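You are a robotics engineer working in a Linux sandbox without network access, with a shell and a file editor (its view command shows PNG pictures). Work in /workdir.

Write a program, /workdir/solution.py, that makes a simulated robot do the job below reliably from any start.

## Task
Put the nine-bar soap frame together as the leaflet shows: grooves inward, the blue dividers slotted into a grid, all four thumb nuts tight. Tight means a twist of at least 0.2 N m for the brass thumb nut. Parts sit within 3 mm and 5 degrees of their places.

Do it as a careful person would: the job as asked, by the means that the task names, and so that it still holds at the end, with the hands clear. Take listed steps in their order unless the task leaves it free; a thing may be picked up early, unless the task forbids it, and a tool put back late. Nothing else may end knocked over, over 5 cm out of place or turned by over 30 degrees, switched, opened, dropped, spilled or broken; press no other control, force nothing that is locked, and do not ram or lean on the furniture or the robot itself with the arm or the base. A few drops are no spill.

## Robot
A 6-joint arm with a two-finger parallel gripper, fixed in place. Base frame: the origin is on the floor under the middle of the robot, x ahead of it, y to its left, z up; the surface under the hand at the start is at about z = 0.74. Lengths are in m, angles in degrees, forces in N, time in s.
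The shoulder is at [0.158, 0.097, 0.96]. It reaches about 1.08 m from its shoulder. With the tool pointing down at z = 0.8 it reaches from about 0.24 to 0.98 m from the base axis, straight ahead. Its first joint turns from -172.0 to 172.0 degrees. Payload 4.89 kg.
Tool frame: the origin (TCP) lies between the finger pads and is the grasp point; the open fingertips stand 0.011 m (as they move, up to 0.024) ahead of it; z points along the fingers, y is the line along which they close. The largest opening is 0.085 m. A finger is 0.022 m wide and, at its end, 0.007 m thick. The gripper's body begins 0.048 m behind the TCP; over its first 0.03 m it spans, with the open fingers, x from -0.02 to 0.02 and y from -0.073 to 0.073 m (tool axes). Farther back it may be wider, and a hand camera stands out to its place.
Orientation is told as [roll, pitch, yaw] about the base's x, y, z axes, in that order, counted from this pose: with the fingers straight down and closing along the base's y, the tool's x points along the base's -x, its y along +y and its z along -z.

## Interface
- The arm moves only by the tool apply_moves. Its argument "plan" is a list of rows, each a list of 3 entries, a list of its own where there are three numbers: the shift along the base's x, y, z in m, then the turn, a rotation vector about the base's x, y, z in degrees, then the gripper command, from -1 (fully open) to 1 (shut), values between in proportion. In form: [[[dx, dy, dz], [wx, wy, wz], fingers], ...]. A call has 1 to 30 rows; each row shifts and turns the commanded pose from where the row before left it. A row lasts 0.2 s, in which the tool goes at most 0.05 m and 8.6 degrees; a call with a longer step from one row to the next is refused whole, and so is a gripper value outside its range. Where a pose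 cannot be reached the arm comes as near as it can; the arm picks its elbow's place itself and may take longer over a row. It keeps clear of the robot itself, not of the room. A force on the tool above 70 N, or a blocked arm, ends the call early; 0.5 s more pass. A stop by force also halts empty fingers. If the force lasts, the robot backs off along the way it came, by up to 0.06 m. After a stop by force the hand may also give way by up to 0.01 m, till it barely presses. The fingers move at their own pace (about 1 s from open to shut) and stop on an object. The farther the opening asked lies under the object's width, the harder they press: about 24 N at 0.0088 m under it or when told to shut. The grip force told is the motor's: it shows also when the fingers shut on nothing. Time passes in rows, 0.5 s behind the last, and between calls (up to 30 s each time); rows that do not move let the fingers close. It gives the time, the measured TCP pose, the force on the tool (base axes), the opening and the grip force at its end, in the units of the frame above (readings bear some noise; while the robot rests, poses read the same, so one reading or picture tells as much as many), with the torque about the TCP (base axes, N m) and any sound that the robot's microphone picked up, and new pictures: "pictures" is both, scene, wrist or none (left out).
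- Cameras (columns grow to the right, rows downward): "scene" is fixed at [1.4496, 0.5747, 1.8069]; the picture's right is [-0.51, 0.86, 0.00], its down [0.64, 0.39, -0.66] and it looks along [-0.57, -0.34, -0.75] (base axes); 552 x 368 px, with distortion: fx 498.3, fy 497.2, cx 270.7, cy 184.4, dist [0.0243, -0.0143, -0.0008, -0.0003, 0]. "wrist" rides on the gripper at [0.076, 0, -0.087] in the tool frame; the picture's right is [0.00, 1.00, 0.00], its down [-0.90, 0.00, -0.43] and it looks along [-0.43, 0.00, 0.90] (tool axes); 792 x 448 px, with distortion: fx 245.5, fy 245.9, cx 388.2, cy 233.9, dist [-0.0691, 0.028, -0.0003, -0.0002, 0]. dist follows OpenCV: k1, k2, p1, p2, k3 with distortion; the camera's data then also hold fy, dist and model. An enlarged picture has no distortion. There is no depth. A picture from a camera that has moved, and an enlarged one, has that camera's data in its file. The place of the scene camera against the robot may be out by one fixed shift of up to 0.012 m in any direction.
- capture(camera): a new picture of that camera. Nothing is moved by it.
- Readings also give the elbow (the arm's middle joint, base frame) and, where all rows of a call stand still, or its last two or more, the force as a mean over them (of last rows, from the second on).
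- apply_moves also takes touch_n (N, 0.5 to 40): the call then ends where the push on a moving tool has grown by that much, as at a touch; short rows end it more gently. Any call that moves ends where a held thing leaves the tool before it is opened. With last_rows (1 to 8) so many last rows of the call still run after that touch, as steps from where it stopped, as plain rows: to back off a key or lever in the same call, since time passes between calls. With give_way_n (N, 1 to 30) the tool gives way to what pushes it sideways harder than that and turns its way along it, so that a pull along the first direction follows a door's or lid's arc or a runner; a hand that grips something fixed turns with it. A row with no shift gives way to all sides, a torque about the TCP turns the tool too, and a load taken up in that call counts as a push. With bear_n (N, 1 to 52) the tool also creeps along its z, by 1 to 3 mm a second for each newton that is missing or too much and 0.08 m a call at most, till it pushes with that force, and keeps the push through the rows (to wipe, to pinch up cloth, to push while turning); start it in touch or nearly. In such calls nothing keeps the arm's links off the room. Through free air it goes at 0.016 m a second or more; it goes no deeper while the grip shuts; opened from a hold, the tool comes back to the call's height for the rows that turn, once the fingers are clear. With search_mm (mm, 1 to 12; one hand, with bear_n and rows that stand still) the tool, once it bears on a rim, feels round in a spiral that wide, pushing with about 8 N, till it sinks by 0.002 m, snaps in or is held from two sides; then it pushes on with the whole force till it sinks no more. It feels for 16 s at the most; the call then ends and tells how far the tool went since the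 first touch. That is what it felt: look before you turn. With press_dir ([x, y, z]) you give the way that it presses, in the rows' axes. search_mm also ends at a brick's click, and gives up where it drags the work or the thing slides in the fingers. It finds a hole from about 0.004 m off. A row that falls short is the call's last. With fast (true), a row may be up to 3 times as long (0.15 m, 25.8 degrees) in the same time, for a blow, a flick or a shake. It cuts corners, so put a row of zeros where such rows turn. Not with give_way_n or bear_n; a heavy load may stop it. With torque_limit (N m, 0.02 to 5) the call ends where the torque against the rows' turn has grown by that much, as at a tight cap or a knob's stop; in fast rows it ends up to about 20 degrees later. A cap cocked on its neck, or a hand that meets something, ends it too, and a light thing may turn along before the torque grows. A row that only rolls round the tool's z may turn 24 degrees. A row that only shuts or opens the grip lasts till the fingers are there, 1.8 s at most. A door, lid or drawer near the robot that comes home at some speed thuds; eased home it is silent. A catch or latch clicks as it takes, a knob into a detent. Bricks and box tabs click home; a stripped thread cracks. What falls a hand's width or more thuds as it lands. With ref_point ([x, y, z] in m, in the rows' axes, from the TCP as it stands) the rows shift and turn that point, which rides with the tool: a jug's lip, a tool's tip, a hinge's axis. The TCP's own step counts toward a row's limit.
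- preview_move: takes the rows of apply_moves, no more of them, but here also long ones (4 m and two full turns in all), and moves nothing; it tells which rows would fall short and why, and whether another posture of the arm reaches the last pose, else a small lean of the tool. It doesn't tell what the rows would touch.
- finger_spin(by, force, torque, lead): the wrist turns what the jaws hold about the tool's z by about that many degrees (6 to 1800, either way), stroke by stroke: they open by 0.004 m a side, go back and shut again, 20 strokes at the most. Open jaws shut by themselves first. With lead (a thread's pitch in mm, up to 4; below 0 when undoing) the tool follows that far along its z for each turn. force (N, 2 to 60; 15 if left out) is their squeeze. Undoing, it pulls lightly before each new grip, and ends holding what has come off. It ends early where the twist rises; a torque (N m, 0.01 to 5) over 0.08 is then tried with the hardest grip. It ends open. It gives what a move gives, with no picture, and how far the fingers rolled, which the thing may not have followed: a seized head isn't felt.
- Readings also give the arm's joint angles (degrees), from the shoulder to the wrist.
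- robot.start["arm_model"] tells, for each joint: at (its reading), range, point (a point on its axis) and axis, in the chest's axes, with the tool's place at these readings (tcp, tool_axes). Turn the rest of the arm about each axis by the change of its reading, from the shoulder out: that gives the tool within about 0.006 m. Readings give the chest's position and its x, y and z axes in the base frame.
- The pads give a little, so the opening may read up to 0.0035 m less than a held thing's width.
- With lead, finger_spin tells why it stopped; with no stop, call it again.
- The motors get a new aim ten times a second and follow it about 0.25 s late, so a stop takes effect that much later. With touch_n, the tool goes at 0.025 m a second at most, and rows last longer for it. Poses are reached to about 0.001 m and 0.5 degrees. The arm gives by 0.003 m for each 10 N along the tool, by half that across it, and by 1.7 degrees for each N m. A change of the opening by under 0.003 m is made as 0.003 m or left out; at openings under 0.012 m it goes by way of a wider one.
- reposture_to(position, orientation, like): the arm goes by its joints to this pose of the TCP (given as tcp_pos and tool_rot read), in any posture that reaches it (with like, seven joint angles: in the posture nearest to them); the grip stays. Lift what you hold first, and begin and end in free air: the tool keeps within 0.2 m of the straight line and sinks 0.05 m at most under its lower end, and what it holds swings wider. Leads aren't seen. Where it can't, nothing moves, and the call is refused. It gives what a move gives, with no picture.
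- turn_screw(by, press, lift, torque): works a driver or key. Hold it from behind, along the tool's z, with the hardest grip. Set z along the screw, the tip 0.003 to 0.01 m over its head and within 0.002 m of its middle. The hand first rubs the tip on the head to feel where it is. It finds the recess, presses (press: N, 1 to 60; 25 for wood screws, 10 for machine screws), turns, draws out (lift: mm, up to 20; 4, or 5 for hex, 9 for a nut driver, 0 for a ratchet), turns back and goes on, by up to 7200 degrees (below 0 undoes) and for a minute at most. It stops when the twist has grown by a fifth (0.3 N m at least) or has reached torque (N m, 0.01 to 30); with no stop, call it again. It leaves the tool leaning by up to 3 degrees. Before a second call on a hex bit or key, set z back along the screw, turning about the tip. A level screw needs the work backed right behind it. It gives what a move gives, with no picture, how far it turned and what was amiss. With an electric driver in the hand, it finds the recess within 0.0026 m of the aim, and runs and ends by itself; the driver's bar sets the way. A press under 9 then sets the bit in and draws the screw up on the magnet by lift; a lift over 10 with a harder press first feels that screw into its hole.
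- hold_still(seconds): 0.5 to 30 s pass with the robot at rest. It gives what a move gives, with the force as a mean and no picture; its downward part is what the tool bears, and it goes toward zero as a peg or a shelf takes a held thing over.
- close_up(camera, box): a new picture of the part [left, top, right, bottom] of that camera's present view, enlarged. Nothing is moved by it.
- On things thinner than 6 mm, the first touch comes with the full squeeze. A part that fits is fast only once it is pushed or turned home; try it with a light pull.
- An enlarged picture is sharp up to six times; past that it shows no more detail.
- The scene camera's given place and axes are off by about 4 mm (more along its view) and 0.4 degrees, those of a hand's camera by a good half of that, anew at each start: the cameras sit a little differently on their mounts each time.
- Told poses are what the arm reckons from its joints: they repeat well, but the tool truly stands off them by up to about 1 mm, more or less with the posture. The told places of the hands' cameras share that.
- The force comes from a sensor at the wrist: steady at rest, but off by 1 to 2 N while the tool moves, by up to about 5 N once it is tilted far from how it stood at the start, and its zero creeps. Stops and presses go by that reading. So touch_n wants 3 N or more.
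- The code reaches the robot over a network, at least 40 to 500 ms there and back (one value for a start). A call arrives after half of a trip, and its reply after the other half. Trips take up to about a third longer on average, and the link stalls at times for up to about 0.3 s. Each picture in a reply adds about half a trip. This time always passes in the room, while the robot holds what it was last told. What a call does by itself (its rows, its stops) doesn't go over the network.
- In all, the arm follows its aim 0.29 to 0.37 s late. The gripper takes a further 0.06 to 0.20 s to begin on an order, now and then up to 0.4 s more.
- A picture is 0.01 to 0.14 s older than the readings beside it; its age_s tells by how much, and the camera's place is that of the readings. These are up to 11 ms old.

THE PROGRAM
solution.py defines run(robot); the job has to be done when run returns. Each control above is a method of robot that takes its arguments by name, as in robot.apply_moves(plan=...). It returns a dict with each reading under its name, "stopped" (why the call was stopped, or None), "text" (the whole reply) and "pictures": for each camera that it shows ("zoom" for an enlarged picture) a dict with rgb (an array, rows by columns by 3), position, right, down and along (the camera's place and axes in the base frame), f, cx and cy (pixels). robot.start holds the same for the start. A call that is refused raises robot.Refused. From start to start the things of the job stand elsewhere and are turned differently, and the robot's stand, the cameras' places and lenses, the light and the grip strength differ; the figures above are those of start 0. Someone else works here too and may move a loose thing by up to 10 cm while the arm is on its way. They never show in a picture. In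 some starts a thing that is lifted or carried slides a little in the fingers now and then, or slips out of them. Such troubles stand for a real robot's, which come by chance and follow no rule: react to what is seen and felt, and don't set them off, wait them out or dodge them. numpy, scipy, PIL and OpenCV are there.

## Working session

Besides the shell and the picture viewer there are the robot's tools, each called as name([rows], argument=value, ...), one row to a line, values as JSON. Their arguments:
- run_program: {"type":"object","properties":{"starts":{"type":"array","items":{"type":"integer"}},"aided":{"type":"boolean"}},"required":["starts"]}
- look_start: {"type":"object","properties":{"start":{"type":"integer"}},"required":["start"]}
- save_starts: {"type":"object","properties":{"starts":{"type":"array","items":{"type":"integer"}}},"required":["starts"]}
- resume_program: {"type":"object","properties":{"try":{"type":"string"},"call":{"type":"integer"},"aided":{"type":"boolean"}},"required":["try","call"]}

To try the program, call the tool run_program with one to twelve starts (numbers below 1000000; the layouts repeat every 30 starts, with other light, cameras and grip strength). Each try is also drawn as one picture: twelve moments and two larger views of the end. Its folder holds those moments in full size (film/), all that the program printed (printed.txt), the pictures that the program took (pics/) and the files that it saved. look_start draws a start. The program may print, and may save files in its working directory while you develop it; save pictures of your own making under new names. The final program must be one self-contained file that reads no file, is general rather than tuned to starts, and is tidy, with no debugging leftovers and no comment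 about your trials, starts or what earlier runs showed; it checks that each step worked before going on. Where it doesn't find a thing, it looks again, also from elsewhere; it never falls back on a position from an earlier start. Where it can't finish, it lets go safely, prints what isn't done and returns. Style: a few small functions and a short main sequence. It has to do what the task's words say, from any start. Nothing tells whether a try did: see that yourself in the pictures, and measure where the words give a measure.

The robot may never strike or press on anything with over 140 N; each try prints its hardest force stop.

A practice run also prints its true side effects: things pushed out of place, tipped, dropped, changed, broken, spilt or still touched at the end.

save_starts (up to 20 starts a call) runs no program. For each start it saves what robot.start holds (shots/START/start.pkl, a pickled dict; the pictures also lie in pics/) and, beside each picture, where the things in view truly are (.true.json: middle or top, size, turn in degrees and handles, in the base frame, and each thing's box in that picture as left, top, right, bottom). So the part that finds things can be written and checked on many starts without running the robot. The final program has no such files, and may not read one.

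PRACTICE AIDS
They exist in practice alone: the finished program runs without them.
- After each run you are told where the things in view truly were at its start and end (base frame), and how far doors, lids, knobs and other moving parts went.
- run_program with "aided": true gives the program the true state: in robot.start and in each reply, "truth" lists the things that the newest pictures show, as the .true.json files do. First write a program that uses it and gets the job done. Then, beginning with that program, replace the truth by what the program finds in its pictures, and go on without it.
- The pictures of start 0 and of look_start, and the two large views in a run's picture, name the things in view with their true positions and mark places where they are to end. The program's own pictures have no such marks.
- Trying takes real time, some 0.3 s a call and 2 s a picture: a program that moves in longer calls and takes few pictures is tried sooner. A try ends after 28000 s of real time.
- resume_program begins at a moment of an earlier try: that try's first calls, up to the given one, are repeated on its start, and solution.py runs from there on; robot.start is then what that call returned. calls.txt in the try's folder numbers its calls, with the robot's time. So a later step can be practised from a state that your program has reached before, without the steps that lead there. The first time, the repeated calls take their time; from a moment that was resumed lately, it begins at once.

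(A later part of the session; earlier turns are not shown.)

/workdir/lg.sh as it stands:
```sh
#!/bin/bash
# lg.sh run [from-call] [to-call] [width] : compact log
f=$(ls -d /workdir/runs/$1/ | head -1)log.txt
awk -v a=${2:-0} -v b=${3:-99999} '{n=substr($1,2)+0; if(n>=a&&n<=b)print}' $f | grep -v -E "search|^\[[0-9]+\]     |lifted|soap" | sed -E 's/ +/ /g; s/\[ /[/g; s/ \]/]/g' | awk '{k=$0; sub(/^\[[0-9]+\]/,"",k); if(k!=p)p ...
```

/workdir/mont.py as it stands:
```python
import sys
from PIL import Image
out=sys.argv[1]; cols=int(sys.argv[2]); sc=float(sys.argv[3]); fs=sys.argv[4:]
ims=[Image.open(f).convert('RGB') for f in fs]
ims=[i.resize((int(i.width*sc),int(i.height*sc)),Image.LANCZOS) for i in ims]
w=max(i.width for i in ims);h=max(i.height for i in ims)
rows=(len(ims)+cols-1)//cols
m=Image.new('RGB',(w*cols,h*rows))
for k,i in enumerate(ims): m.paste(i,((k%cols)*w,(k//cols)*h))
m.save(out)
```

```bash
cd /workdir; for s in 6 21; do echo == $s; grep -E 'TOUCH|TRIAL|   held|STOP' runs/028_start$s/log.txt | cut -c1-190; done
```

```text
== 6
[24] TOUCH 0.085 0.0851 tcp over floor 10.7 model 10.4 [-0.4, 0.3, 0.5]
[28] TOUCH 0.076 0.0762 tcp over floor 14.0 model 14.0 [0.4, 0.2, -0.1]
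[32] TOUCH 0.069 0.0692 tcp over floor 16.3 model 16.3 [0.0, 0.2, -0.1]
[36] TOUCH 0.064 0.0644 tcp over floor 17.5 model 17.7 [0.8, -0.1, -0.7]
[40] TOUCH 0.04 0.0403 tcp over floor 22.2 model 22.5 [0.0, 0.0, -0.3]
[44] TOUCH 0 0.0 tcp over floor 23.8 model 24.3 [0.2, 0.0, 0.3]
[64] STOP stopped in row 1: the held thing left the tool; the commanded pose is now the measured one [0.798, -0.0085, 0.7824] 0.0307
[64] TRIAL plain76 z0 3.3 [-0.2, -0.6, -0.1] closed 0.0307 3.3 [-0.8, 0.0, 6.0] z 12.4 stopped in row 1: the held thing left the tool; the commanded pose is now the measured one
[76] TRIAL touch69 z0 0.0 [0.2, 0.4, 0.7] closed 0.0 34.9 [-0.9, 0.4, 19.7] z 10.2 None
[83] STOP stopped in row 1: the held thing left the tool; the commanded pose is now the measured one [0.7973, -0.0025, 0.7767] 0.0611
[83] TRIAL touch69-62 z0 0.0 [0.5, 0.3, 0.2] closed 0.0611 0.4 [0.2, 0.1, 1.9] z 4.4 stopped in row 1: the held thing left the tool; the commanded pose is now the measured one
[85]    held 0 0.0607 0.1 0.7882 [0.756, 0.759] 90 262.2
[93] TRIAL touch76 z0 0.2 [-0.1, 0.4, 0.4] closed 0.0 34.3 [-0.9, 3.8, 24.1] z 12.4 None
[101] TRIAL hard69 z0 0.9 [-0.7, 0.2, 4.1] closed 0.0 7.6 [0.0, 2.3, 20.0] z 10.3 None
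[110] TRIAL rake69 z0 -0.1 [-0.4, 0.8, 0.4] closed 0.064 41.9 [-1.0, 0.8, 4.3] z 1.6 None
[112]    held 0 0.064 41.2 0.7872 [0.766, 0.769] 90 326.3
[114]    held 1 0.064 42.2 0.7872 [0.766, 0.769] 90 330.3
[116]    held 2 0.064 41.3 0.7872 [0.766, 0.769] 90 334.3
[118]    held 3 0.064 42.0 0.7872 [0.766, 0.769] 90 338.2
[120]    held 4 0.064 41.9 0.7872 [0.766, 0.769] 90 342.1
[122]    held 5 0.064 42.0 0.7872 [0.766, 0.769] 90 346.0
[132] TRIAL plain76 z0 2.7 [0.1, 0.2, -0.6] closed 0.0 5.5 [-0.2, 2.0, 17.2] z 12.4 None
[139] TRIAL touch69 z0 0.1 [0.1, 0.3, -0.3] closed 0.0 12.9 [-0.3, 1.5, 20.2] z 10.2 None
[146] TRIAL touch69-62 z0 0.2 [0.4, 0.4, 0.6] closed 0.0592 4.3 [-1.9, 0.2, 9.0] z 5.1 None
[154] TRIAL touch76 z0 0.2 [0.2, -0.6, 0.3] closed 0.0 34.7 [-1.0, -1.8, 24.0] z 12.4 None
[161] TRIAL hard69 z0 0.0 [0.4, 0.4, 1.0] closed 0.0 35.0 [-0.7, 2.6, 21.7] z 10.1 None
[169] TRIAL rake69 z0 -0.1 [-0.3, 0.5, 0.0] closed 0.064 43.1 [-0.9, -0.7, 4.0] z 2.0 None
[171]    held 0 0.064 42.3 0.7868 [0.766, 0.769] 90 469.7
[173]    held 1 0.064 43.1 0.7868 [0.766, 0.769] 90 473.8
[175]    held 2 0.064 42.9 0.7868 [0.766, 0.769] 90 477.7
[177]    held 3 0.064 42.4 0.7868 [0.766, 0.769] 90 481.6
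[179]    held 4 0.064 42.4 0.7868 [0.766, 0.769] 90 485.5
[181]    held 5 0.064 42.4 0.7868 [0.766, 0.769] 90 489.6
== 21
[24] TOUCH 0.085 0.0851 tcp over floor 10.5 model 10.4 [0.4, -0.2, 0.9]
[28] TOUCH 0.076 0.076 tcp over floor 14.1 model 14.0 [-0.2, 0.3, 0.9]
[32] TOUCH 0.069 0.0691 tcp over floor 16.1 model 16.3 [0.0, -0.2, 0.9]
[36] TOUCH 0.064 0.0641 tcp over floor 17.5 model 17.7 [0.1, -0.2, 0.4]
[40] TOUCH 0.04 0.04 tcp over floor 22.1 model 22.5 [-0.2, -0.4, 0.5]
[44] TOUCH 0 0.0 tcp over floor 23.4 model 24.3 [-0.3, -0.1, 0.7]
[62] TRIAL plain76 z0 3.1 [-0.2, -0.2, 0.7] closed 0.0023 5.2 [-0.9, 1.6, 20.6] z 12.4 None
[69] TRIAL touch69 z0 -0.3 [0.2, -0.8, 1.1] closed 0.0232 7.5 [-3.3, 3.8, 21.6] z 10.2 None
[76] TRIAL touch69-62 z0 -0.4 [0.4, -0.4, 0.8] closed 0.0592 6.8 [-0.9, 1.5, 11.7] z 4.5 None
[83] TRIAL touch76 z0 0.0 [0.3, -0.1, 1.0] closed 0.0187 8.4 [-3.3, 3.9, 27.0] z 12.9 None
[90] TRIAL hard69 z0 -0.6 [-0.1, -0.6, 0.2] closed 0.0 18.7 [-2.0, 2.2, 22.6] z 9.9 None
[97] TRIAL rake69 z0 -0.4 [0.2, -0.2, 0.6] closed 0.0641 27.9 [0.5, 0.5, 4.9] z 1.4 None
[99]    held 0 0.0641 27.3 0.7863 [0.766, 0.769] 90 263.6
[101]    held 1 0.0641 27.1 0.7863 [0.766, 0.769] 90 266.5
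[103]    held 2 0.0641 27.1 0.7863 [0.766, 0.769] 90 269.4
[105]    held 3 0.0641 27.5 0.7863 [0.766, 0.769] 90 272.4
[107]    held 4 0.0641 27.2 0.7863 [0.766, 0.769] 90 275.3
[109]    held 5 0.0641 26.6 0.7863 [0.766, 0.769] 90 278.2
[119] TRIAL plain76 z0 3.3 [-0.2, 0.0, 0.8] closed 0.0 5.8 [-2.6, 1.6, 19.3] z 12.2 None
[127] STOP stopped in row 1: the held thing left the tool; the commanded pose is now the measured one [0.4422, -0.6057, 0.7817] 0.0284
[127] TRIAL touch69 z0 -0.1 [0.0, -0.2, 0.9] closed 0.0284 1.9 [-0.4, -1.3, 6.7] z 9.4 stopped in row 1: the held thing left the tool; the commanded pose is now the measured one
[138] STOP stopped in row 1: the held thing left the tool; the commanded pose is now the measured one [0.4628, -0.6275, 0.7768] 0.0612
[138] TRIAL touch69-62 z0 -0.5 [0.0, -0.1, 1.1] closed 0.0612 0.2 [0.3, -1.2, 2.3] z 4.5 stopped in row 1: the held thing left the tool; the commanded pose is now the measured one
[140]    held 0 0.0608 0.0 0.7874 [0.756, 0.759] 90 337.5
[149] TRIAL touch76 z0 0.1 [0.0, -0.4, 0.9] closed 0.0445 23.6 [2.9, -4.4, 20.8] z 10.9 None
[156] STOP stopped in row 1: the held thing left the tool; the commanded pose is now the measured one [0.4486, -0.615, 0.7825] 0.0
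[156] TRIAL hard69 z0 -0.4 [0.1, -1.5, 1.6] closed 0.0 18.9 [0.2, -0.8, 3.2] z 10.2 stopped in row 1: the held thing left the tool; the commanded pose is now the measured one
[163] TRIAL rake69 z0 -0.2 [0.3, -0.2, 0.3] closed 0.0641 28.6 [-0.6, -0.4, 3.7] z 1.6 None
[165]    held 0 0.0641 28.2 0.7867 [0.766, 0.769] 90 388.1
[167]    held 1 0.0641 28.1 0.7866 [0.766, 0.769] 90 391.0
[169]    held 2 0.0641 28.5 0.7866 [0.766, 0.769] 90 394.0
[171]    held 3 0.0641 28.5 0.7866 [0.766, 0.769] 90 396.9
[173]    held 4 0.0641 28.5 0.7866 [0.766, 0.769] 90 399.8
[175]    held 5 0.0641 28.5 0.7866 [0.766, 0.769] 90 402.8
```

```bash
cd /workdir; grep -E 'leaflet' runs/027_start5/log.txt | cut -c1-200 | head; for s in 0 5 6 12 13 14 19 21 7 20 28 4; do grep -E '\] leaflet' runs/027_start$s/log.txt | cut -c1-200; done; ./lg.sh 027_start12 146 205 200 | grep -v -E 'settle|frame \[|check |TRUE held|\] grip|^\[[0-9]+\]     '; ./lg.sh 027_start0 249 330 200 | grep -v -E 'settle|frame \[|check |TRUE held|\] grip|^\[[0-9]+\]     '; cat pic_at.py
```

```text
[14] leaflet [(0.81, '[ 701.6 -400.4  740. ] yaw 179.00'), (0.32, '[801.6 126.5 740. ] yaw 8.00')]
[385]   TRUE new leaflet [0.701, -0.424, 0.873] -175.0 tilt 0 [0.74, 1.005]
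[469]   TRUE new leaflet [0.714, -0.461, 0.873] -168.0 tilt 0 [0.74, 1.005]
[547]   TRUE new leaflet [0.719, -0.469, 0.873] -170.0 tilt 0 [0.74, 1.005]
[14] leaflet [(0.86, '[ 649.5 -244.3  740. ] yaw -179.16'), (0.5, '[575.6 293.9 740. ] yaw -8.16')]
[14] leaflet [(0.81, '[ 701.6 -400.4  740. ] yaw 179.00'), (0.32, '[801.6 126.5 740. ] yaw 8.00')]
[14] leaflet [(0.83, '[ 794.4 -348.5  740. ] yaw -179.45'), (0.39, '[905.7 227.6 740. ] yaw 8.55')]
[14] leaflet [(0.78, '[ 686.6 -299.6  740. ] yaw -178.64'), (0.36, '[592.4 297.2 740. ] yaw 0.36')]
[14] leaflet [(0.75, '[ 636.4 -373.3  740. ] yaw -179.06'), (0.35, '[689.9 262.6 740. ] yaw -2.06')]
[14] leaflet [(0.82, '[ 680.  -250.3  740. ] yaw -169.82'), (0.33, '[604.3 319.7 740. ] yaw -6.82')]
[14] leaflet [(0.83, '[843.9 593.5 740. ] yaw -40.19'), (0.61, '[483.8 156.1 740. ] yaw 134.81')]
[14] leaflet [(0.82, '[ 709.5 -786.1  740. ] yaw -131.61'), (0.64, '[ 286.8 -418.5  740. ] yaw 36.39')]
[14] leaflet [(0.84, '[ 824.8 -307.1  740. ] yaw -176.13'), (0.47, '[894.2 275.3 740. ] yaw 9.87')]
[14] leaflet [(0.73, '[ 767.7 -433.1  740. ] yaw 178.56'), (0.45, '[658.1 146.9 740. ] yaw -5.44')]
[20] leaflet [(0.74, '[876.2 424.4 740. ] yaw -39.11'), (0.66, '[440.4  75.5 740. ] yaw 133.89')]
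[14] leaflet [(0.8, '[ 799.7 -292.7  740. ] yaw 173.82'), (0.39, '[663.5 272.8 740. ] yaw -8.18')]
[147] TRUE new long divider strip [0.584, 0.004, 0.799] -110.0 tilt 38 [0.739, 0.858]
[148] INJECTED long divider [0.61 0.01 0.92] in base [-120.95 -26.75 160.49]
[148] TROUBLE the arm was stopped on its way: injected
[160] stray long divider 1.2 None
[186] approach long divider (-15, 0, 0) room 10 cost 4 1.0 [493.8 15.5 812.] yaw 92.13 [0.02 -0.31 -0.] 0.03 w 3
[189] approach long divider (-15, 0, 0) room 10 cost 4 1.0 [493.9 15.5 812.] yaw 92.12 [0.13 -0.04 -0.] -0.01 w 3
[190] closed 0.0029 32.7 [0.1, 0.3, 0.1] [-0.07, 0.0, 0.02]
[200] descend 25.2 of 25.0 None [-0.2, 0.1, 0.0] [-0.02, -0.03, 0.0] [-0.26 -0.01 25.2 0. -0. -0.]
[201] descend 30.1 of 29.8 None [0.7, 0.0, -0.6] [0.01, 0.11, -0.02] [0.24 0.6 30.1 0. -0. -0.]
[202] descend 10.8 of 13.7 stopped in row 15: [0.9, -0.4, -0.6] [0.02, 0.12, 0.02] [-0.28 -0.21 10.8 -0.1 0. 0.]
[203] TRUE new long divider strip [0.728, 0.009, 0.788] -179.0 tilt 0 [0.756, 0.82]
[204] TROUBLE no long divider is to be seen
[250] TRUE new short divider strip [0.667, 0.07, 0.829] -95.0 tilt 17 [0.79, 0.868]
[251] INJECTED short divider [0.66 0.07 0.94] in base [36.13 -0.87 180.05]
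[251] TROUBLE the arm was stopped on its way: injected
[263] stray short divider 1.2 None
[281] stray short divider 1.43 (array([0.39, 0.09, 0.78]), array([0.52, -0.57, 85.44]))
[287] stray short divider 1.2 None
[293] stray short divider 1.4 (array([0.39, 0.09, 0.78]), array([0.66, -0.72, 85.3]))
[299] stray short divider 1.2 None
[301] approach short divider (0, 0, 0) room 17 cost 0 1.0 [385. 90.7 812.] yaw 86.07 [0.58 0.09 0.] -0.1 w 3
[311] approach short divider (0, 0, 0) room 17 cost 0 1.0 [385. 90.4 812.] yaw 86.04 [0.03 -0.34 0.] -0.03 w 3
[312] closed 0.0027 19.4 [-0.1, 0.9, 0.5] [-0.13, 0.0, 0.01]
[327] descend 29.0 of 39.0 stopped in row 24: [-0.7, 0.1, 1.3] [0.0, -0.09, -0.02] [-0.18 0.46 29. -0.2 -0. -0.2]
[328] descend 0.0 of 40.0 stopped in row 4: [-0.8, -0.3, 1.4] [0.06, -0.11, -0.02] [0.11 0.09 0. -0. 0.1 0.]
[329] descend 0.0 of 54.0 stopped in row 4: [-0.9, 0.3, 1.4] [-0.02, -0.11, -0.02] [0. 0. 0. -0. 0. 0.]
import sys,glob
def pic_at(run,n):
    calls=[int(l.split()[0]) for l in open(f'/workdir/runs/{run}/calls.txt') if 'close_up' in l]
    fs=sorted(glob.glob(f'/workdir/runs/{run}/pics/*zoom.png'))
    k=min(i for i,c in enumerate(calls) if c>=n); return fs[k]
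if __name__=='__main__':
    print(' '.join(pic_at('023_start'+a.split(':')[0] if '_' not in a else a.split(':')[0],int(a.split(':')[1])) for a in sys.argv[1:]))
```

```bash
cd /workdir; python3 mont.py pics/m.png 2 1 $(python3 pic_at.py 027_start12:156 027_start12:158 027_start12:160 027_start0:259 027_start0:261 027_start0:263); cat dev/lib.py; cat dev/p3_vision.py
```

```text
import glob,os
_d=os.path.dirname(os.path.abspath(__file__))
exec(''.join(open(f).read() for f in sorted(glob.glob(_d+'/p[0-9]*.py'))))
from pic import load,save,rect,ax
def overlay(view,parts,others=(),sc=2,reach=0.7*MM):
    im=cv2.resize(view.image.astype(np.uint8),None,fx=sc,fy=sc,interpolation=cv2.INTER_CUBIC)
    for p in parts:
        oth=[*others,*(o.box() for o in parts if o is not p)]
        _,px,_=seen_edges(view,p,oth)
        if len(px)==0: continue
        m,w,*_=edge_equations(view,p,oth,reach)
        for q,ww in zip(px,w):
            cv2.circle(im,tuple(np.round(((q+.5)*sc-.5)*16).astype(int)),20,(0,255,0) if ww>.2 else (255,0,0),-1,cv2.LINE_AA,4)
    return im
def show(T): return '%s yaw %.2f rp %s'%(np.round(place_of(T)*1000,2),yaw_of(T),np.round(turn_of(level(0,0,0,-yaw_of(T))@T)[:2],2))
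def rectv(v,T,axes,xr,yr,ppm,grid=5):
    xs=np.arange(xr[0],xr[1],1/ppm); ys=np.arange(yr[0],yr[1],1/ppm)
    P=carry(T,xs[None,:,None]*np.array(axes[0])/1000+ys[:,None,None]*np.array(axes[1])/1000)
    uv=v.pixels(P).astype(np.float32)
    im=cv2.remap(v.image.astype(np.uint8),uv[...,0],uv[...,1],cv2.INTER_CUBIC)
    for x in range(int(np.ceil(xr[0]/grid))*grid,int(xr[1]),grid):
        u=int(round((x-xr[0])*ppm)); cv2.line(im,(u,0),(u,8),(255,0,0),1); cv2.putText(im,str(x),(u-8,20),0,.35,(255,0,0),1)
    for y in range(int(np.ceil(yr[0]/grid))*grid,int(yr[1]),grid):
        u=int(round((y-yr[0])*ppm)); cv2.line(im,(0,u),(8,u),(255,0,0),1); cv2.putText(im,str(y),(10,u+4),0,.35,(255,0,0),1)
    return im
np.set_printoptions(precision=2,suppress=True,linewidth=200)
def note(*a): print(*a)
SEAT=np.eye(4); SEAT[:3,:3]=Rotation.from_matrix(np.array([[0,1,0],[-.9,0,-.43],[-.43,0,.9]]).T).as_matrix(); SEAT[:3,3]=(.076,0,-.087)
def runviews(run,nums,opening=.03):
    fs=sorted(glob.glob(_d+f'/../runs/{run}/pics/*zoom.png'))
    vs=[View(load(fs[k])) for k in nums]
    for v in vs: v.blockers=hand_blocks(v.told@inverse(SEAT),opening)
    return vs
def savem(ims,path='/workdir/pics/m.png',cols=2):
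    h=max(i.shape[0] for i in ims); w=max(i.shape[1] for i in ims); rows=-(-len(ims)//cols)
    out=np.zeros((rows*h,cols*w,3),np.uint8)
    for k,i in enumerate(ims): out[k//cols*h:k//cols*h+i.shape[0],k%cols*w:k%cols*w+i.shape[1]]=i
    cv2.imwrite(path,out[...,::-1])
def trueviews(run,calls):
    """Views exactly as the program had them at these close_up calls of a logged run."""
    import json
    d=_d+f'/../runs/{run}/'; lines=[l for l in open(d+'replies.txt') if l.startswith('[')]
    log=open(d+'log.txt').read(); mount=nudge(np.array([float(x) for x in re.search(r'calibrated.*\[(.*?)\]\n',log)[1].split()]))
    def pic(f): j=json.load(open(f[:-3]+'json')); j['rgb']=cv2.imread(f)[...,::-1]; return j
    import sys; sys.path.insert(0,_d+'/..'); from truthlib import start
    st=start(int(run.split('start')[1]))
    class R: pass
    r=R(); r.start=st; arm=Arm(r); eye=Eye(arm); fs=sorted(glob.glob(d+'pics/*zoom.png')); k=0; out=[]
    for l in lines:
        n=int(l[1:l.index(']')]); m=re.search(r'tcp_pos: (\[.*?\]).*?tool_rot: (\[.*?\]).*?grip_width: ([\d.-]+)',l)
        if m: arm.reply=dict(tcp_pos=eval(m[1]),tool_rot=eval(m[2]),grip_width=float(m[3]))
        if ' close_up ' in l[:20]:
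            if n in calls:
                v=View(pic(fs[k]),mount); v.told=moved(v.told,place_of(arm.tool)-place_of(eye.tool_in(v))); v.blockers=hand_blocks(eye.tool_in(v),arm.width); v.tool=arm.tool; out.append(v)
            k+=1
    return out
# ---------------------------------------------------------------- fitting edges to pictures

class View:
    """A picture with its camera; mount is the correction of the camera's told pose."""

    def __init__(self, picture, mount=None, blockers=()):
        self.image = np.asarray(picture["rgb"], np.float32)
        self.told = np.eye(4)
        self.told[:3, :3] = Rotation.from_matrix(
            np.column_stack([picture[axis] for axis in ("right", "down", "along")])).as_matrix()
        self.told[:3, 3] = picture["position"]
        self.mount = np.eye(4) if mount is None else mount
        self.focal = np.array([picture["f"], picture.get("fy", picture["f"])])
        self.centre = np.array([picture["cx"], picture["cy"]]) - 0.5
        self.lens = picture.get("dist", np.zeros(5))
        self.blockers = list(blockers)

    @property
    def pose(self):
        return self.told @ self.mount

    def pixels(self, points):
        local = carry(inverse(self.pose), points)
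        depth = np.maximum(local[..., 2], 1e-3)
        x, y = np.clip(local[..., 0] / depth, -3, 3), np.clip(local[..., 1] / depth, -3, 3)
        k1, k2, p1, p2, k3 = self.lens
        r2 = x * x + y * y
        inner = np.minimum(r2, 3.5)
        gain = 1 + inner * (k1 + inner * (k2 + inner * k3))
        bent = np.stack([x * gain + 2 * p1 * x * y + p2 * (r2 + 2 * x * x),
                         y * gain + 2 * p2 * x * y + p1 * (r2 + 2 * y * y)], axis=-1)
        return self.centre + self.focal * bent

    def shows(self, points, others=()):
        pixels = self.pixels(points)
        shown = np.all((pixels > 3) & (pixels < np.array(self.image.shape[1::-1]) - 4), axis=-1)
        for box in [*self.blockers, *others]:
            shown &= ~box.hides(place_of(self.pose), points)
        return shown


def seen_edges(view, part, others):
    """The edge samples of the part's upper faces in this view: points in its frame, pixels, and pixels per m outward."""
    edges = part.shape.edges[part.shape.edges[:, 9:12] @ part.pose[2, :3] > TURNED_UP]
    points, along, outward, face, rounding = np.split(edges, [3, 6, 9, 12], axis=1)
    ray = unit(carry(inverse(part.pose), place_of(view.pose)) - points)
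    across = unit(np.cross(along, ray))
    flank = dot(ray, outward) > 0
    points = points - rounding * (outward + face) + rounding * np.where(flank[:, None], unit(outward + face), across)
    placed = carry(part.pose, points)
    keep = view.shows(placed, others) & (dot(ray, face) > 0.15) & ~(flank & (rounding[:, 0] > 0.9 * MM))
    pixels = view.pixels(placed)
    tangent = unit(view.pixels(carry(part.pose, points + 0.1 * MM * along)) - pixels)
    step = (view.pixels(carry(part.pose, points + 0.1 * MM * across)) - pixels) / (0.1 * MM)
    step -= dot(step, tangent)[:, None] * tangent
    return points[keep], pixels[keep], step[keep]


def edge_profiles(view, colour, pixels, normals, offsets):
    """How steeply the colour falls at these offsets, in pixels, across each edge sample."""
    grey = view.image @ np.float32(colour)
    line = pixels[:, None] + offsets[:, None] * normals[:, None]
    aside = normals[:, None, ::-1] * (1, -1)
    values = np.mean([map_coordinates(grey, (line + k * aside).T[::-1], order=1, mode="nearest").T
                      for k in (-1, 0, 1)], axis=0)
    return -2 * gaussian_filter1d(values, 1.6, axis=1, order=1, mode="nearest")


def find_edges(view, part, others, reach):
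    """Where the picture has the part's edges, searched within reach (m) of where they should be."""
    points, pixels, step = seen_edges(view, part, others)
    if len(points) == 0:
        return points, pixels, step, np.zeros(0)
    normals, span = unit(step), np.maximum(np.linalg.norm(step, axis=1) * reach, 1.5)[:, None]
    offsets = np.arange(-np.ceil(span.max()) - 1, np.ceil(span.max()) + 1.1, 0.5)
    fall = np.max([edge_profiles(view, colour, pixels, normals, offsets) for colour in part.shape.colours], axis=0)
    left, middle, right = fall[:, :-2], fall[:, 1:-1], fall[:, 2:]
    peaks = (middle >= left) & (middle > right) & (np.abs(offsets[1:-1]) <= span)
    merit = np.where(peaks, np.sqrt(np.maximum(middle, 0)) * (1 - 0.6 * (offsets[1:-1] / span) ** 2), 0)
    rows, best = np.arange(len(points)), merit.argmax(axis=1)
    left, middle, right = left[rows, best], middle[rows, best], right[rows, best]
    offset = offsets[best + 1] + 0.25 * (left - right) / np.minimum(left - 2 * middle + right, -1e-6)
    trust = np.where(merit[rows, best] > 0, np.clip((middle - 1.5) / 5, 0, 1), 0)
    return points, pixels + np.clip(offset, -span[:, 0], span[:, 0])[:, None] * normals, step, trust


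def nudge(change):
    """The small pose given as three shifts in mm and three turns in degrees."""
    return pose(change[:3] * MM, change[3:])


def change_of(matrix):
    return np.concatenate([place_of(matrix) / MM, turn_of(matrix)])


def edge_equations(view, part, others, reach):
    """Misfits in mm, their weights, and their slopes for a nudge of the part and of the camera."""
    points, found, step, trust = find_edges(view, part, others, reach)
    placed, gauge = carry(part.pose, points), step / (dot(step, step)[:, None] * MM)
    pixels = view.pixels(placed)
    misfit = dot(found - pixels, gauge)
    slope = np.stack([dot(view.pixels(placed + 0.01 * MM * axis) - pixels, gauge) / 0.01 for axis in np.eye(3)], axis=1)
    slopes = []
    for frame in (part.pose, view.pose):
        local = slope @ frame[:3, :3]
        slopes.append(np.hstack([local, np.radians(np.cross(carry(inverse(frame), placed) / MM, local))]))
    pixel_size = np.linalg.norm(gauge, axis=1)
    limit = np.maximum(reach / MM, 1.2 * pixel_size)
    weight = trust * np.maximum(1 - (misfit / limit) ** 2, 0) ** 2
    return misfit, weight, 1 / (0.3 ** 2 + pixel_size ** 2), slopes[0], -slopes[1]


def all_equations(views, parts, others, reach):
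    for view, part in product(views, parts):
        hiding = [*others, *(other.box() for other in parts if other is not part)]
        yield part, edge_equations(view, part, hiding, reach)


def match_of(views, parts, others=()):
    """The shares of the lengthwise and of the crosswise edges, as far as in view, that the views bear out."""
    hits, crosswise = [], []
    for _, (_, weight, _, slopes, _) in all_equations(views, parts, others, 1.3 * MM):
        hits.extend(weight > 0.2)
        crosswise.extend(np.abs(slopes[:, 0]) > 0.4)
    hits, crosswise = np.array(hits, bool), np.array(crosswise, bool)
    return np.array([hits[group].mean() for group in (~crosswise, crosswise) if group.sum() >= 4] or [0.0])


def fit(views, parts, spread, reach=2 * MM, others=(), about=None, calibrate=False):
    """Moves the parts, as one rigid body, onto their edges in the views.

    spread tells how far (mm and degrees, about these axes or else the first part's) they may lie from their
    present pose. With calibrate the camera's mount is fitted too. Returns how well they match in the end.
    """
    start = axes = parts[0].pose if about is None else about
    mount = views[0].mount
    prior = 1 / np.concatenate([spread, [3, 3, 3, 0.4, 0.4, 0.4] if calibrate else [1e-4] * 6]) ** 2
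    for now in np.geomspace(reach, 0.5 * MM, 6)[[0, 0, 1, 2, 3, 4, 5]]:
        normal = np.diag(prior)
        pull = -prior * np.concatenate([change_of(inverse(start) @ axes),
                                        change_of(inverse(mount) @ views[0].mount)])
        for part, (misfit, weight, sharpness, of_part, of_camera) in all_equations(views, parts, others, now):
            slopes = np.hstack([of_part @ adjoint(inverse(part.pose) @ axes), of_camera])
            normal += slopes.T @ (slopes * (weight * sharpness)[:, None])
            pull += slopes.T @ (misfit * weight * sharpness)
        change = np.linalg.solve(normal, pull)
        motion = axes @ nudge(change[:6]) @ inverse(axes)
        axes = motion @ axes
        for part in parts:
            part.pose = motion @ part.pose
        for view in views if calibrate else ():
            view.mount = view.mount @ nudge(change[6:])
    return match_of(views, parts, others)


def adjoint(matrix):
    """Tells a nudge about one frame as a nudge about another; matrix is the first seen from the second."""
    rotation = matrix[:3, :3]
    lever = np.radians(np.cross(place_of(matrix) / MM, rotation.T).T)
    return np.block([[rotation, lever], [np.zeros((3, 3)), rotation]])


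# ---------------------------------------------------------------- searching pictures for a part

def grid_about(centre, half, step, z):
    offsets = np.arange(-round(half / step), round(half / step) + 1) * step
    xs, ys = np.meshgrid(centre[0] + offsets, centre[1] + offsets)
    return np.stack([xs, ys, np.full_like(xs, z)], axis=-1)


def from_above(view, points):
    """The view's colours at a grid of points."""
    pixels = view.pixels(points).astype(np.float32)
    shrink = np.linalg.norm(np.diff(pixels[len(pixels) // 2], axis=0), axis=1)[len(pixels) // 2]
    image = cv2.GaussianBlur(view.image, (0, 0), max(0.4 * shrink, 0.3))
    return cv2.remap(image, pixels[..., 0], pixels[..., 1], cv2.INTER_LINEAR)


def edge_field(views, colour, points, others):
    """For a level grid of points: the direction in which the colour falls there, up to length 1."""
    total, count = 0, 0
    for view in views:
        grey = cv2.GaussianBlur(from_above(view, points) @ np.float32(colour), (0, 0), 0.8)
        fall = -np.stack(np.gradient(grey)[::-1], axis=-1)
        shown = view.shows(points, others)[..., None]
        total = total + shown * fall / (np.linalg.norm(fall, axis=-1, keepdims=True) + 4)
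        count = count + shown
    return np.float32(total / np.maximum(count, 1))


def edge_stencil(edges, yaw, step):
    """A two-channel kernel that averages an edge field along these edges, turned by yaw."""
    edges, turn = edges[(edges[:, 2] == 0) & (edges[:, 11] == 1)], level(0, 0, 0, yaw)[:2, :2]
    spots, outward = edges[:, :2] @ turn.T / step, edges[:, 6:8] @ turn.T
    half = np.ceil(np.abs(spots).max(axis=0)).astype(int) + 1
    stencil = np.zeros((2 * half[1] + 1, 2 * half[0] + 1, 2), np.float32)
    low = np.floor(spots).astype(int)
    for corner in product((0, 1), repeat=2):
        share = np.prod(1 - np.abs(spots - low - corner), axis=1, keepdims=True)
        np.add.at(stencil, tuple((low + corner + half).T[::-1]), share * outward / len(edges))
    return stencil


def search(views, shape, centre, half, step, z=None, others=(), yaws=None, most=6):
    """The likeliest level poses of a shape within half (m) of the centre, as (score, Part), best first."""
    z = TABLE_Z + shape.rest * MM if z is None else z
    radius = shape.size[0] * MM / 2
    points = grid_about(centre, half + radius, step, z)
    field = edge_field(views, shape.colours[0], points, others)
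    if yaws is None:
        yaws = [0.0] if shape is NUT else np.arange(0, 180, np.degrees(1.5 * step / radius))
    best, best_yaw = np.full(points.shape[:2], -1.0), np.zeros(points.shape[:2])
    for yaw in yaws:
        stencil = edge_stencil(shape.edges, yaw, step)
        score = sum(cv2.filter2D(field[..., k], -1, stencil[..., k], borderType=cv2.BORDER_CONSTANT) for k in (0, 1))
        best_yaw[score > best] = yaw
        best = np.maximum(best, score)
    best[np.abs(points[..., :2] - centre[:2]).max(axis=-1) > half] = -1
    found = []
    while len(found) < most and best.max() > 0:
        spot = np.unravel_index(best.argmax(), best.shape)
        part = Part(shape, level(*points[spot], best_yaw[spot]))
        found.append((best[spot], part))
        best[part.box().distance(points) < 12 * MM] = -1
    return found
```

View /workdir/pics/m.png

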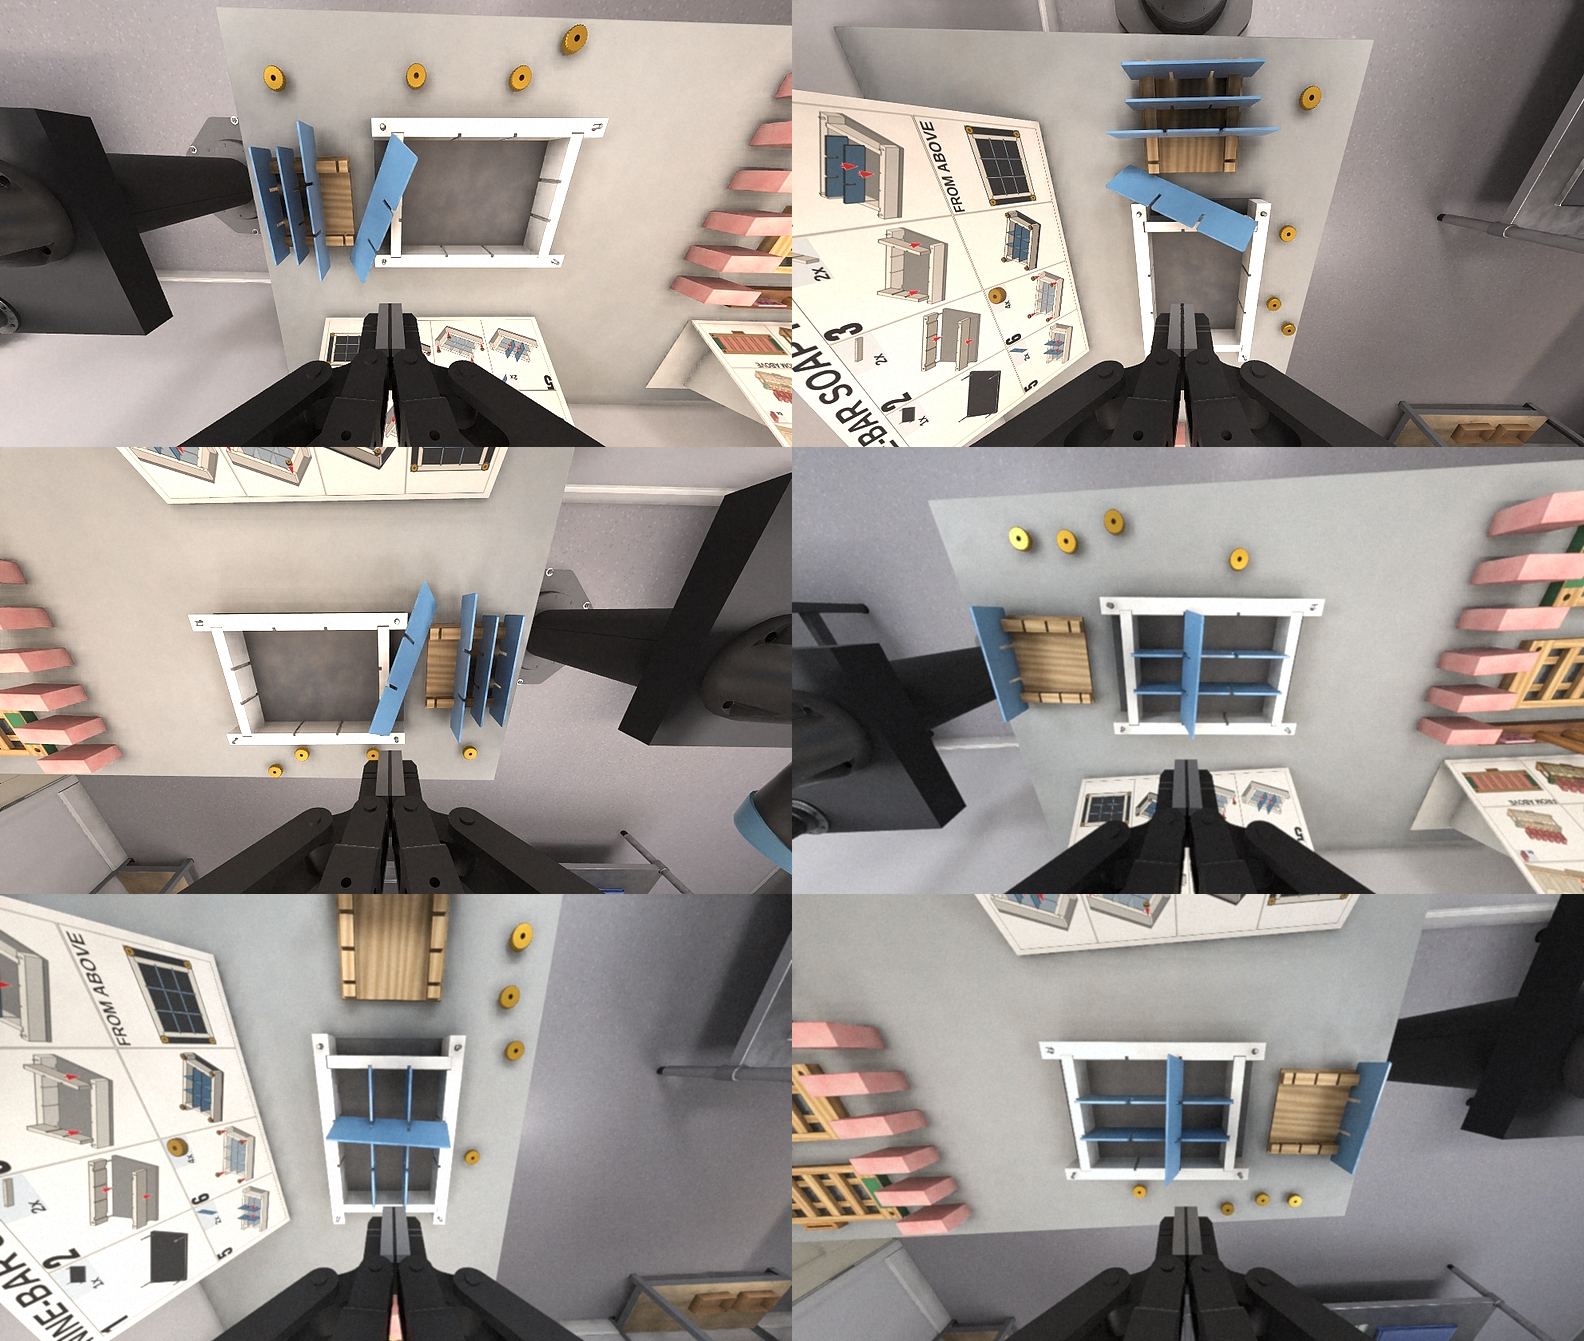

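```bash
cd /workdir/dev; cat drops.py; cat t11.py; cat p1_geom.py; cat p5_cam.py; cat fake3.py
```

```text
from lib import *
import pickle
SH={s.name:s for s in (*KIT,BASE,LEAFLET,HOLDER)}
def unpack(d):
    v=View.__new__(View); v.image=d['image'].astype(np.float32); v.told=d['told']; v.mount=d['mount']; v.focal=d['focal']; v.centre=d['centre']; v.lens=np.zeros(5); v.blockers=[Box(*b) for b in d['blockers']]; return v
def mk(ps): return [Part(SH[n],p,seat=None if s is None else SH[n].seats[s]) for n,p,s in ps]
def drop(key,run='024'):
    s,k=key.split(':'); d=pickle.load(open(f'/workdir/runs/{run}_start{s}/drop{k}.pkl','rb'))
    for n in ('wide','near','close'): d[n]=[unpack(x) for x in d[n]]
    for n in ('frame','loose','leaflet','holder'): d[n]=mk(d[n])
    d['shape']=SH[d['shape']]; d['key']=key; return d
def keys(run='024'): return sorted((re.sub(r'.*start(\d+)/drop(\d+).pkl',r'\1:\2',f) for f in glob.glob(f'/workdir/runs/{run}_start*/drop*.pkl')),key=lambda k:[int(x) for x in k.split(':')])
def label(im,t):
    im=np.ascontiguousarray(im.astype(np.uint8)); cv2.putText(im,t,(3,16),0,.55,(255,0,0),2); return im
def fitin(im,w,h):
    s=min(w/im.shape[1],h/im.shape[0]); return cv2.resize(im,None,fx=s,fy=s,interpolation=cv2.INTER_AREA)
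if __name__=='__main__':
    ims={True:[],False:[]}
    for k in keys():
        d=drop(k); v=(d['close'] or d['wide'])[len(d['close'] or d['wide'])//2]
        ims[d['shape'] is NUT].append(label(fitin(v.image,330,250) if d['shape'] is not NUT else fitin(v.image,260,160),k))
    savem(ims[False],'/workdir/pics/m1.png',5); savem(ims[True],'/workdir/pics/m2.png',6)
from drops import *
import time, lib, sys
from multiprocessing import Pool
def job(k):
    d=drop(k); shape=d['shape']; t=time.process_time(); out=[]
    lib.note=lambda *a: out.append(' '.join(map(str,a)))
    known=d['frame'][1:]+d['loose']+d['leaflet']
    tr=[t for t in d['truth'].values() if shape.name in t['name']]
    if not d['new'] or len(d['close'])<3: return k+' no close',None
    c=np.array(d['new'][0]['centre'])
    # earlier strays of this run count as known
    for t_ in tr:
        if np.linalg.norm(t_['centre']-c)>.004 and shape is NUT: known.append(Part(NUT,pose(np.add(t_['centre'],(0,0,.008)))))
    s=''
    if shape is NUT:
        g=brass_spot(d['wide'],d['at'],.4,known); s='wide %s'%(g is not None and np.round((g-c)/MM))
    p=stray_part(d['close'],shape,c+(.005,-.005,0),.05,known)
    if not p: return '%s NONE %s'%(k,out),None
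    e0=np.round((p.middle()-c)/MM,1); come_to_rest(p)
    return '%s %s %.0fs %s err %s>%s tilt %.0f/%d %s'%(k,shape.name,time.process_time()-t,s,e0,np.round((p.middle()-c)/MM,1),np.degrees(np.arccos(np.clip(p.pose[2,2],-1,1))),d['new'][0]['tilt'],' | '.join(out)),label(fitin(overlay(d['close'][1],[p],[k_.box() for k_ in known],sc=1,reach=1.3*MM),400,300),k)
if __name__=='__main__':
    ks=sys.argv[2:] or [k for k in keys() if (drop(k)['shape'] is NUT)==(sys.argv[1]=='nut') and k!='6:3']
    ims=[]
    for o,im in Pool(2).imap(job,ks):
        print(o,flush=True)
        if im is not None: ims.append(im)
    savem(ims,cols=5)
"""Assembles the nine-bar soap frame: long walls, end walls, dividers, thumb nuts.

Every part is found by fitting its known edges to camera pictures. Poses are 4x4 matrices in the
robot's base frame; a part's own frame lies in the middle of its top face, x along its length and
y toward its grooves.
"""
import re
from collections import Counter
from dataclasses import dataclass
from functools import lru_cache
from itertools import product

import cv2
import numpy as np
from scipy.ndimage import gaussian_filter1d, map_coordinates
from scipy.optimize import least_squares
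from scipy.spatial import cKDTree
from scipy.spatial.transform import Rotation

MM = 0.001
TABLE_Z = 0.74
UP = np.array([0.0, 0.0, 1.0])


# ---------------------------------------------------------------- poses

def pose(position=(0, 0, 0), turn=(0, 0, 0)):
    """The pose with this position and this rotation vector in degrees."""
    matrix = np.eye(4)
    matrix[:3, :3] = Rotation.from_rotvec(turn, degrees=True).as_matrix()
    matrix[:3, 3] = position
    return matrix


def level(x, y, z, yaw=0.0):
    return pose((x, y, z), (0, 0, yaw))


def moved(matrix, shift, turn=(0, 0, 0)):
    """The pose shifted, and turned about its own origin, along the base's axes."""
    return pose(place_of(matrix) + shift, turn) @ pose(-place_of(matrix)) @ matrix


def place_of(matrix):
    return matrix[:3, 3]


def turn_of(matrix):
    return Rotation.from_matrix(matrix[:3, :3]).as_rotvec(degrees=True)


def yaw_of(matrix):
    return np.degrees(np.arctan2(matrix[1, 0], matrix[0, 0]))


def tilt_of(matrix):
    return np.degrees(np.arccos(np.clip(abs(matrix[2, 2]), 0, 1)))


def is_level(matrix):
    return matrix[2, 2] > 0 and tilt_of(matrix) < 0.3


def carry(matrix, points):
    return np.asarray(points) @ matrix[:3, :3].T + matrix[:3, 3]


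def inverse(matrix):
    return np.linalg.inv(matrix)


def unit(vectors):
    return vectors / (np.linalg.norm(vectors, axis=-1, keepdims=True) + 1e-12)


def dot(a, b):
    return np.sum(a * b, axis=-1)


def through(corners, step):
    """Points, at most a step apart, along the line through the corners."""
    corners = np.asarray(corners, float)
    return np.vstack([np.linspace(a, b, int(np.linalg.norm(b - a) / step) + 2) for a, b in zip(corners, corners[1:])])


def compass(count):
    """Level directions, evenly all round."""
    angles = np.linspace(0, 2 * np.pi, count, endpoint=False)
    return np.stack([np.cos(angles), np.sin(angles), 0 * angles], axis=1)


def wrapped(angle, period=360.0):
    return (angle + period / 2) % period - period / 2


@dataclass
class Box:
    """A solid block: the pose of its middle and its half sizes."""
    pose: np.ndarray
    half: np.ndarray

    def distance(self, points):
        beyond = np.abs(carry(inverse(self.pose), points)) - self.half
        return np.linalg.norm(np.maximum(beyond, 0), axis=-1) + np.minimum(beyond.max(axis=-1), 0)

    def surface(self, step=3 * MM):
        """A grid of points on all its faces."""
        ticks = [np.linspace(-half, half, int(2 * half / step) + 2) for half in self.half]
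        faces = [np.meshgrid(*ticks[:axis], ticks[axis][[0, -1]], *ticks[axis + 1:]) for axis in range(3)]
        return carry(self.pose, np.vstack([np.stack(face, axis=-1).reshape(-1, 3) for face in faces]))

    def turned(self, turn):
        """The same block with its axes named anew, after this turn."""
        return Box(self.pose @ pose(turn=turn), np.abs(Rotation.from_rotvec(turn, degrees=True).inv().apply(self.half)))

    def hides(self, eye, points):
        """Which of the points lie behind the block, seen from the eye."""
        back = inverse(self.pose)
        start = carry(back, eye)
        ray = carry(back, points) - start + 1e-12
        ends = np.stack([(-self.half - start) / ray, (self.half - start) / ray])
        enter, leave = ends.min(axis=0).max(axis=-1), ends.max(axis=0).min(axis=-1)
        return (enter < leave) & (leave > 0) & (enter < 1 - 4 * MM / np.linalg.norm(ray, axis=-1))


def block(frame, xs, ys, zs):
    """The block that spans these ranges, in mm, along the axes of the frame."""
    spans = np.array([xs, ys, zs]) * MM
    return Box(frame @ pose(spans.mean(axis=1)), np.abs(spans[:, 1] - spans[:, 0]) / 2)


# ---------------------------------------------------------------- the hand's camera

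class Eye:
    """The camera on the hand, with the correction of its mount."""

    def __init__(self, arm):
        self.arm, self.mount = arm, np.eye(4)
        self.picture = arm.robot.start["pictures"]["wrist"]
        self.seat = inverse(arm.tool) @ View(self.picture).told

    def tool_in(self, view):
        return view.told @ inverse(self.seat)

    def look(self, points=None):
        """An enlarged picture of these points, or of all that lies ahead of the fingers."""
        height, width = self.picture["rgb"].shape[:2]
        box = np.array([0, 0, width, 0.8 * height])
        if points is not None:
            plain = View(self.picture, self.mount)
            plain.told = self.arm.tool @ self.seat
            pixels = plain.pixels(points)
            low, high = np.clip([pixels.min(axis=0) - 12, pixels.max(axis=0) + 12], box[:2], box[2:])
            size = np.maximum(high - low, (width / 6, height / 6))
            corner = np.clip((low + high - size) / 2, 0, (width, height) - size)
            box = np.concatenate([corner, corner + size])
        reply = self.arm.robot.close_up(camera="wrist", box=[int(v) for v in box])
        view = View(reply["pictures"]["zoom"], self.mount)
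        # The camera's told place is not quite in step with the tool's; what counts is the tool's.
        view.told = moved(view.told, place_of(self.arm.tool) - place_of(self.tool_in(view)))
        view.blockers = hand_blocks(self.tool_in(view), self.arm.width)
        return view


def hand_blocks(tool, opening):
    """Blocks that cover the gripper."""
    gap, tip = opening / MM / 2, 25
    blocks = [block(tool, (-24, 24), (-75, 75), (-75, -45))]
    for side in (-1, 1):
        blocks += [block(tool, (-13, 13), (side * (gap - 1), side * (gap + 11)), (-20, tip)),
                   block(tool, (-21, 21), (side * min(gap - 1, 12), side * (gap + 42)), (-45, -14))]
    return blocks


# dry run of the recoveries from the injected drops of run 024
import sys,time; from fake import *; from drops import drop,keys,pickle
FOUND=pickle.load(open('found024.pkl','rb'))
def case(key):
    if FOUND[key] is None: return key+' not found'
    d=drop(key); k=int(key.split(':')[0]); shape=d['shape']; R=Fake(k); out=[]; t0=time.process_time()
    lib.fit=lib.match_of=lambda *a,**k:np.ones(2)
    b=R.bench=Bench(R); R.w=.03; b.base=d['frame'][0]; b.fitted=d['frame'][1:]; b.leaflet=d['leaflet']; b.loose=d['loose']; b.holder=d['holder']; b.soap=d['soap']
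    R.leaf=b.leaflet[0].box() if b.leaflet else None
    b.places=[np.array(t['centre']) for t in things(k) if 'wall' in t['name'] or 'nut' in t['name']]
    for s in KIT[:KIT.index(shape)]:
        for seat in b.free_seats(s):
            b.fitted.append(Part(s,b.base.pose@seat,seat=seat))
        b.loose=[p for p in b.loose if p.shape is not s]
    b.loose=[p for p in b.loose if p.shape is not shape or shape in DIVIDERS]
    p=Part(shape,FOUND[key]); cnt=[]
    def note(*a):
        if a[0]=='approach' and (cnt.append(0) or len(cnt)%2): out.append(str(a[2]).replace(' ','')+a[3].replace('room ','r').replace(' cost ','c')+a[-1].replace(' ',''))
        if a[0]=='set down': out.append('>%d'%a[2])
        if a[0]=='levelled': out.append('L')
    lib.note=note; pk=lib.take; b.adopt(p)
    desc='%s %s at%s up%s r%.2f'%(key,shape.name,np.round(carry(inverse(b.base.pose),p.middle())/MM).astype(int),np.round(p.pose[2,:3],1),np.linalg.norm((p.middle()-b.arm.shoulder)[:2]))
    if p.seat is not None: return 'seat '+desc
    def take(b,part,g): R.part=part; pk(b,part,g)
    lib.take=take
    b.find_lost=lambda place:b.loose.append(R.part)
    dc=lib.drag_clear
    def drag(b,part):
        tool,way=best_drag(b.arm,part,b.obstacles(but=part)); out.append('DRAG%s'%(way is not None and (np.round(way[:2]/MM).astype(int).tolist(),round(lean_of(tool))),))
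        dc(b,part)
        if way is not None: part.pose=moved(part.pose,way); b.loose.append(part)
    lib.drag_clear=drag
    def install(b,shape):
        for i in range(4):
            try: return lib.install(b,shape)
            except Trouble as t:
                if 'could not be grasped' not in str(t) or i==3: raise
    R.T=b.arm.aim=hand_down((*place_of(b.base.pose)[:2],1.08),b.arm.posture(hand_down(place_of(b.base.pose),0)).swing); b.arm.reply=R.reply()
    try:
        while p.seat is None and b.free_seats(shape): install(b,shape)
        res='ok  '
    except Trouble as t: res='FAIL'; out.append(str(t)[:24])
    finally: lib.take=pk; lib.drag_clear=dc
    return '%s %s: %s | %s %.0fs'%(res,desc,' '.join(o for o in out if not re.match(r'\((0|-15),0,0\)r\d+c\dw',o))[:200],' '.join('%s %.0f(%s)'%(a,v/MM,t) for a,(v,t) in R.worst.items() if v<{'slack':.002,'roll':.002}.get(a,.004)),time.process_time()-t0)
if __name__=='__main__':
    for o in Pool(2).imap(case,sys.argv[1:] or keys()): print(o,flush=True)
```

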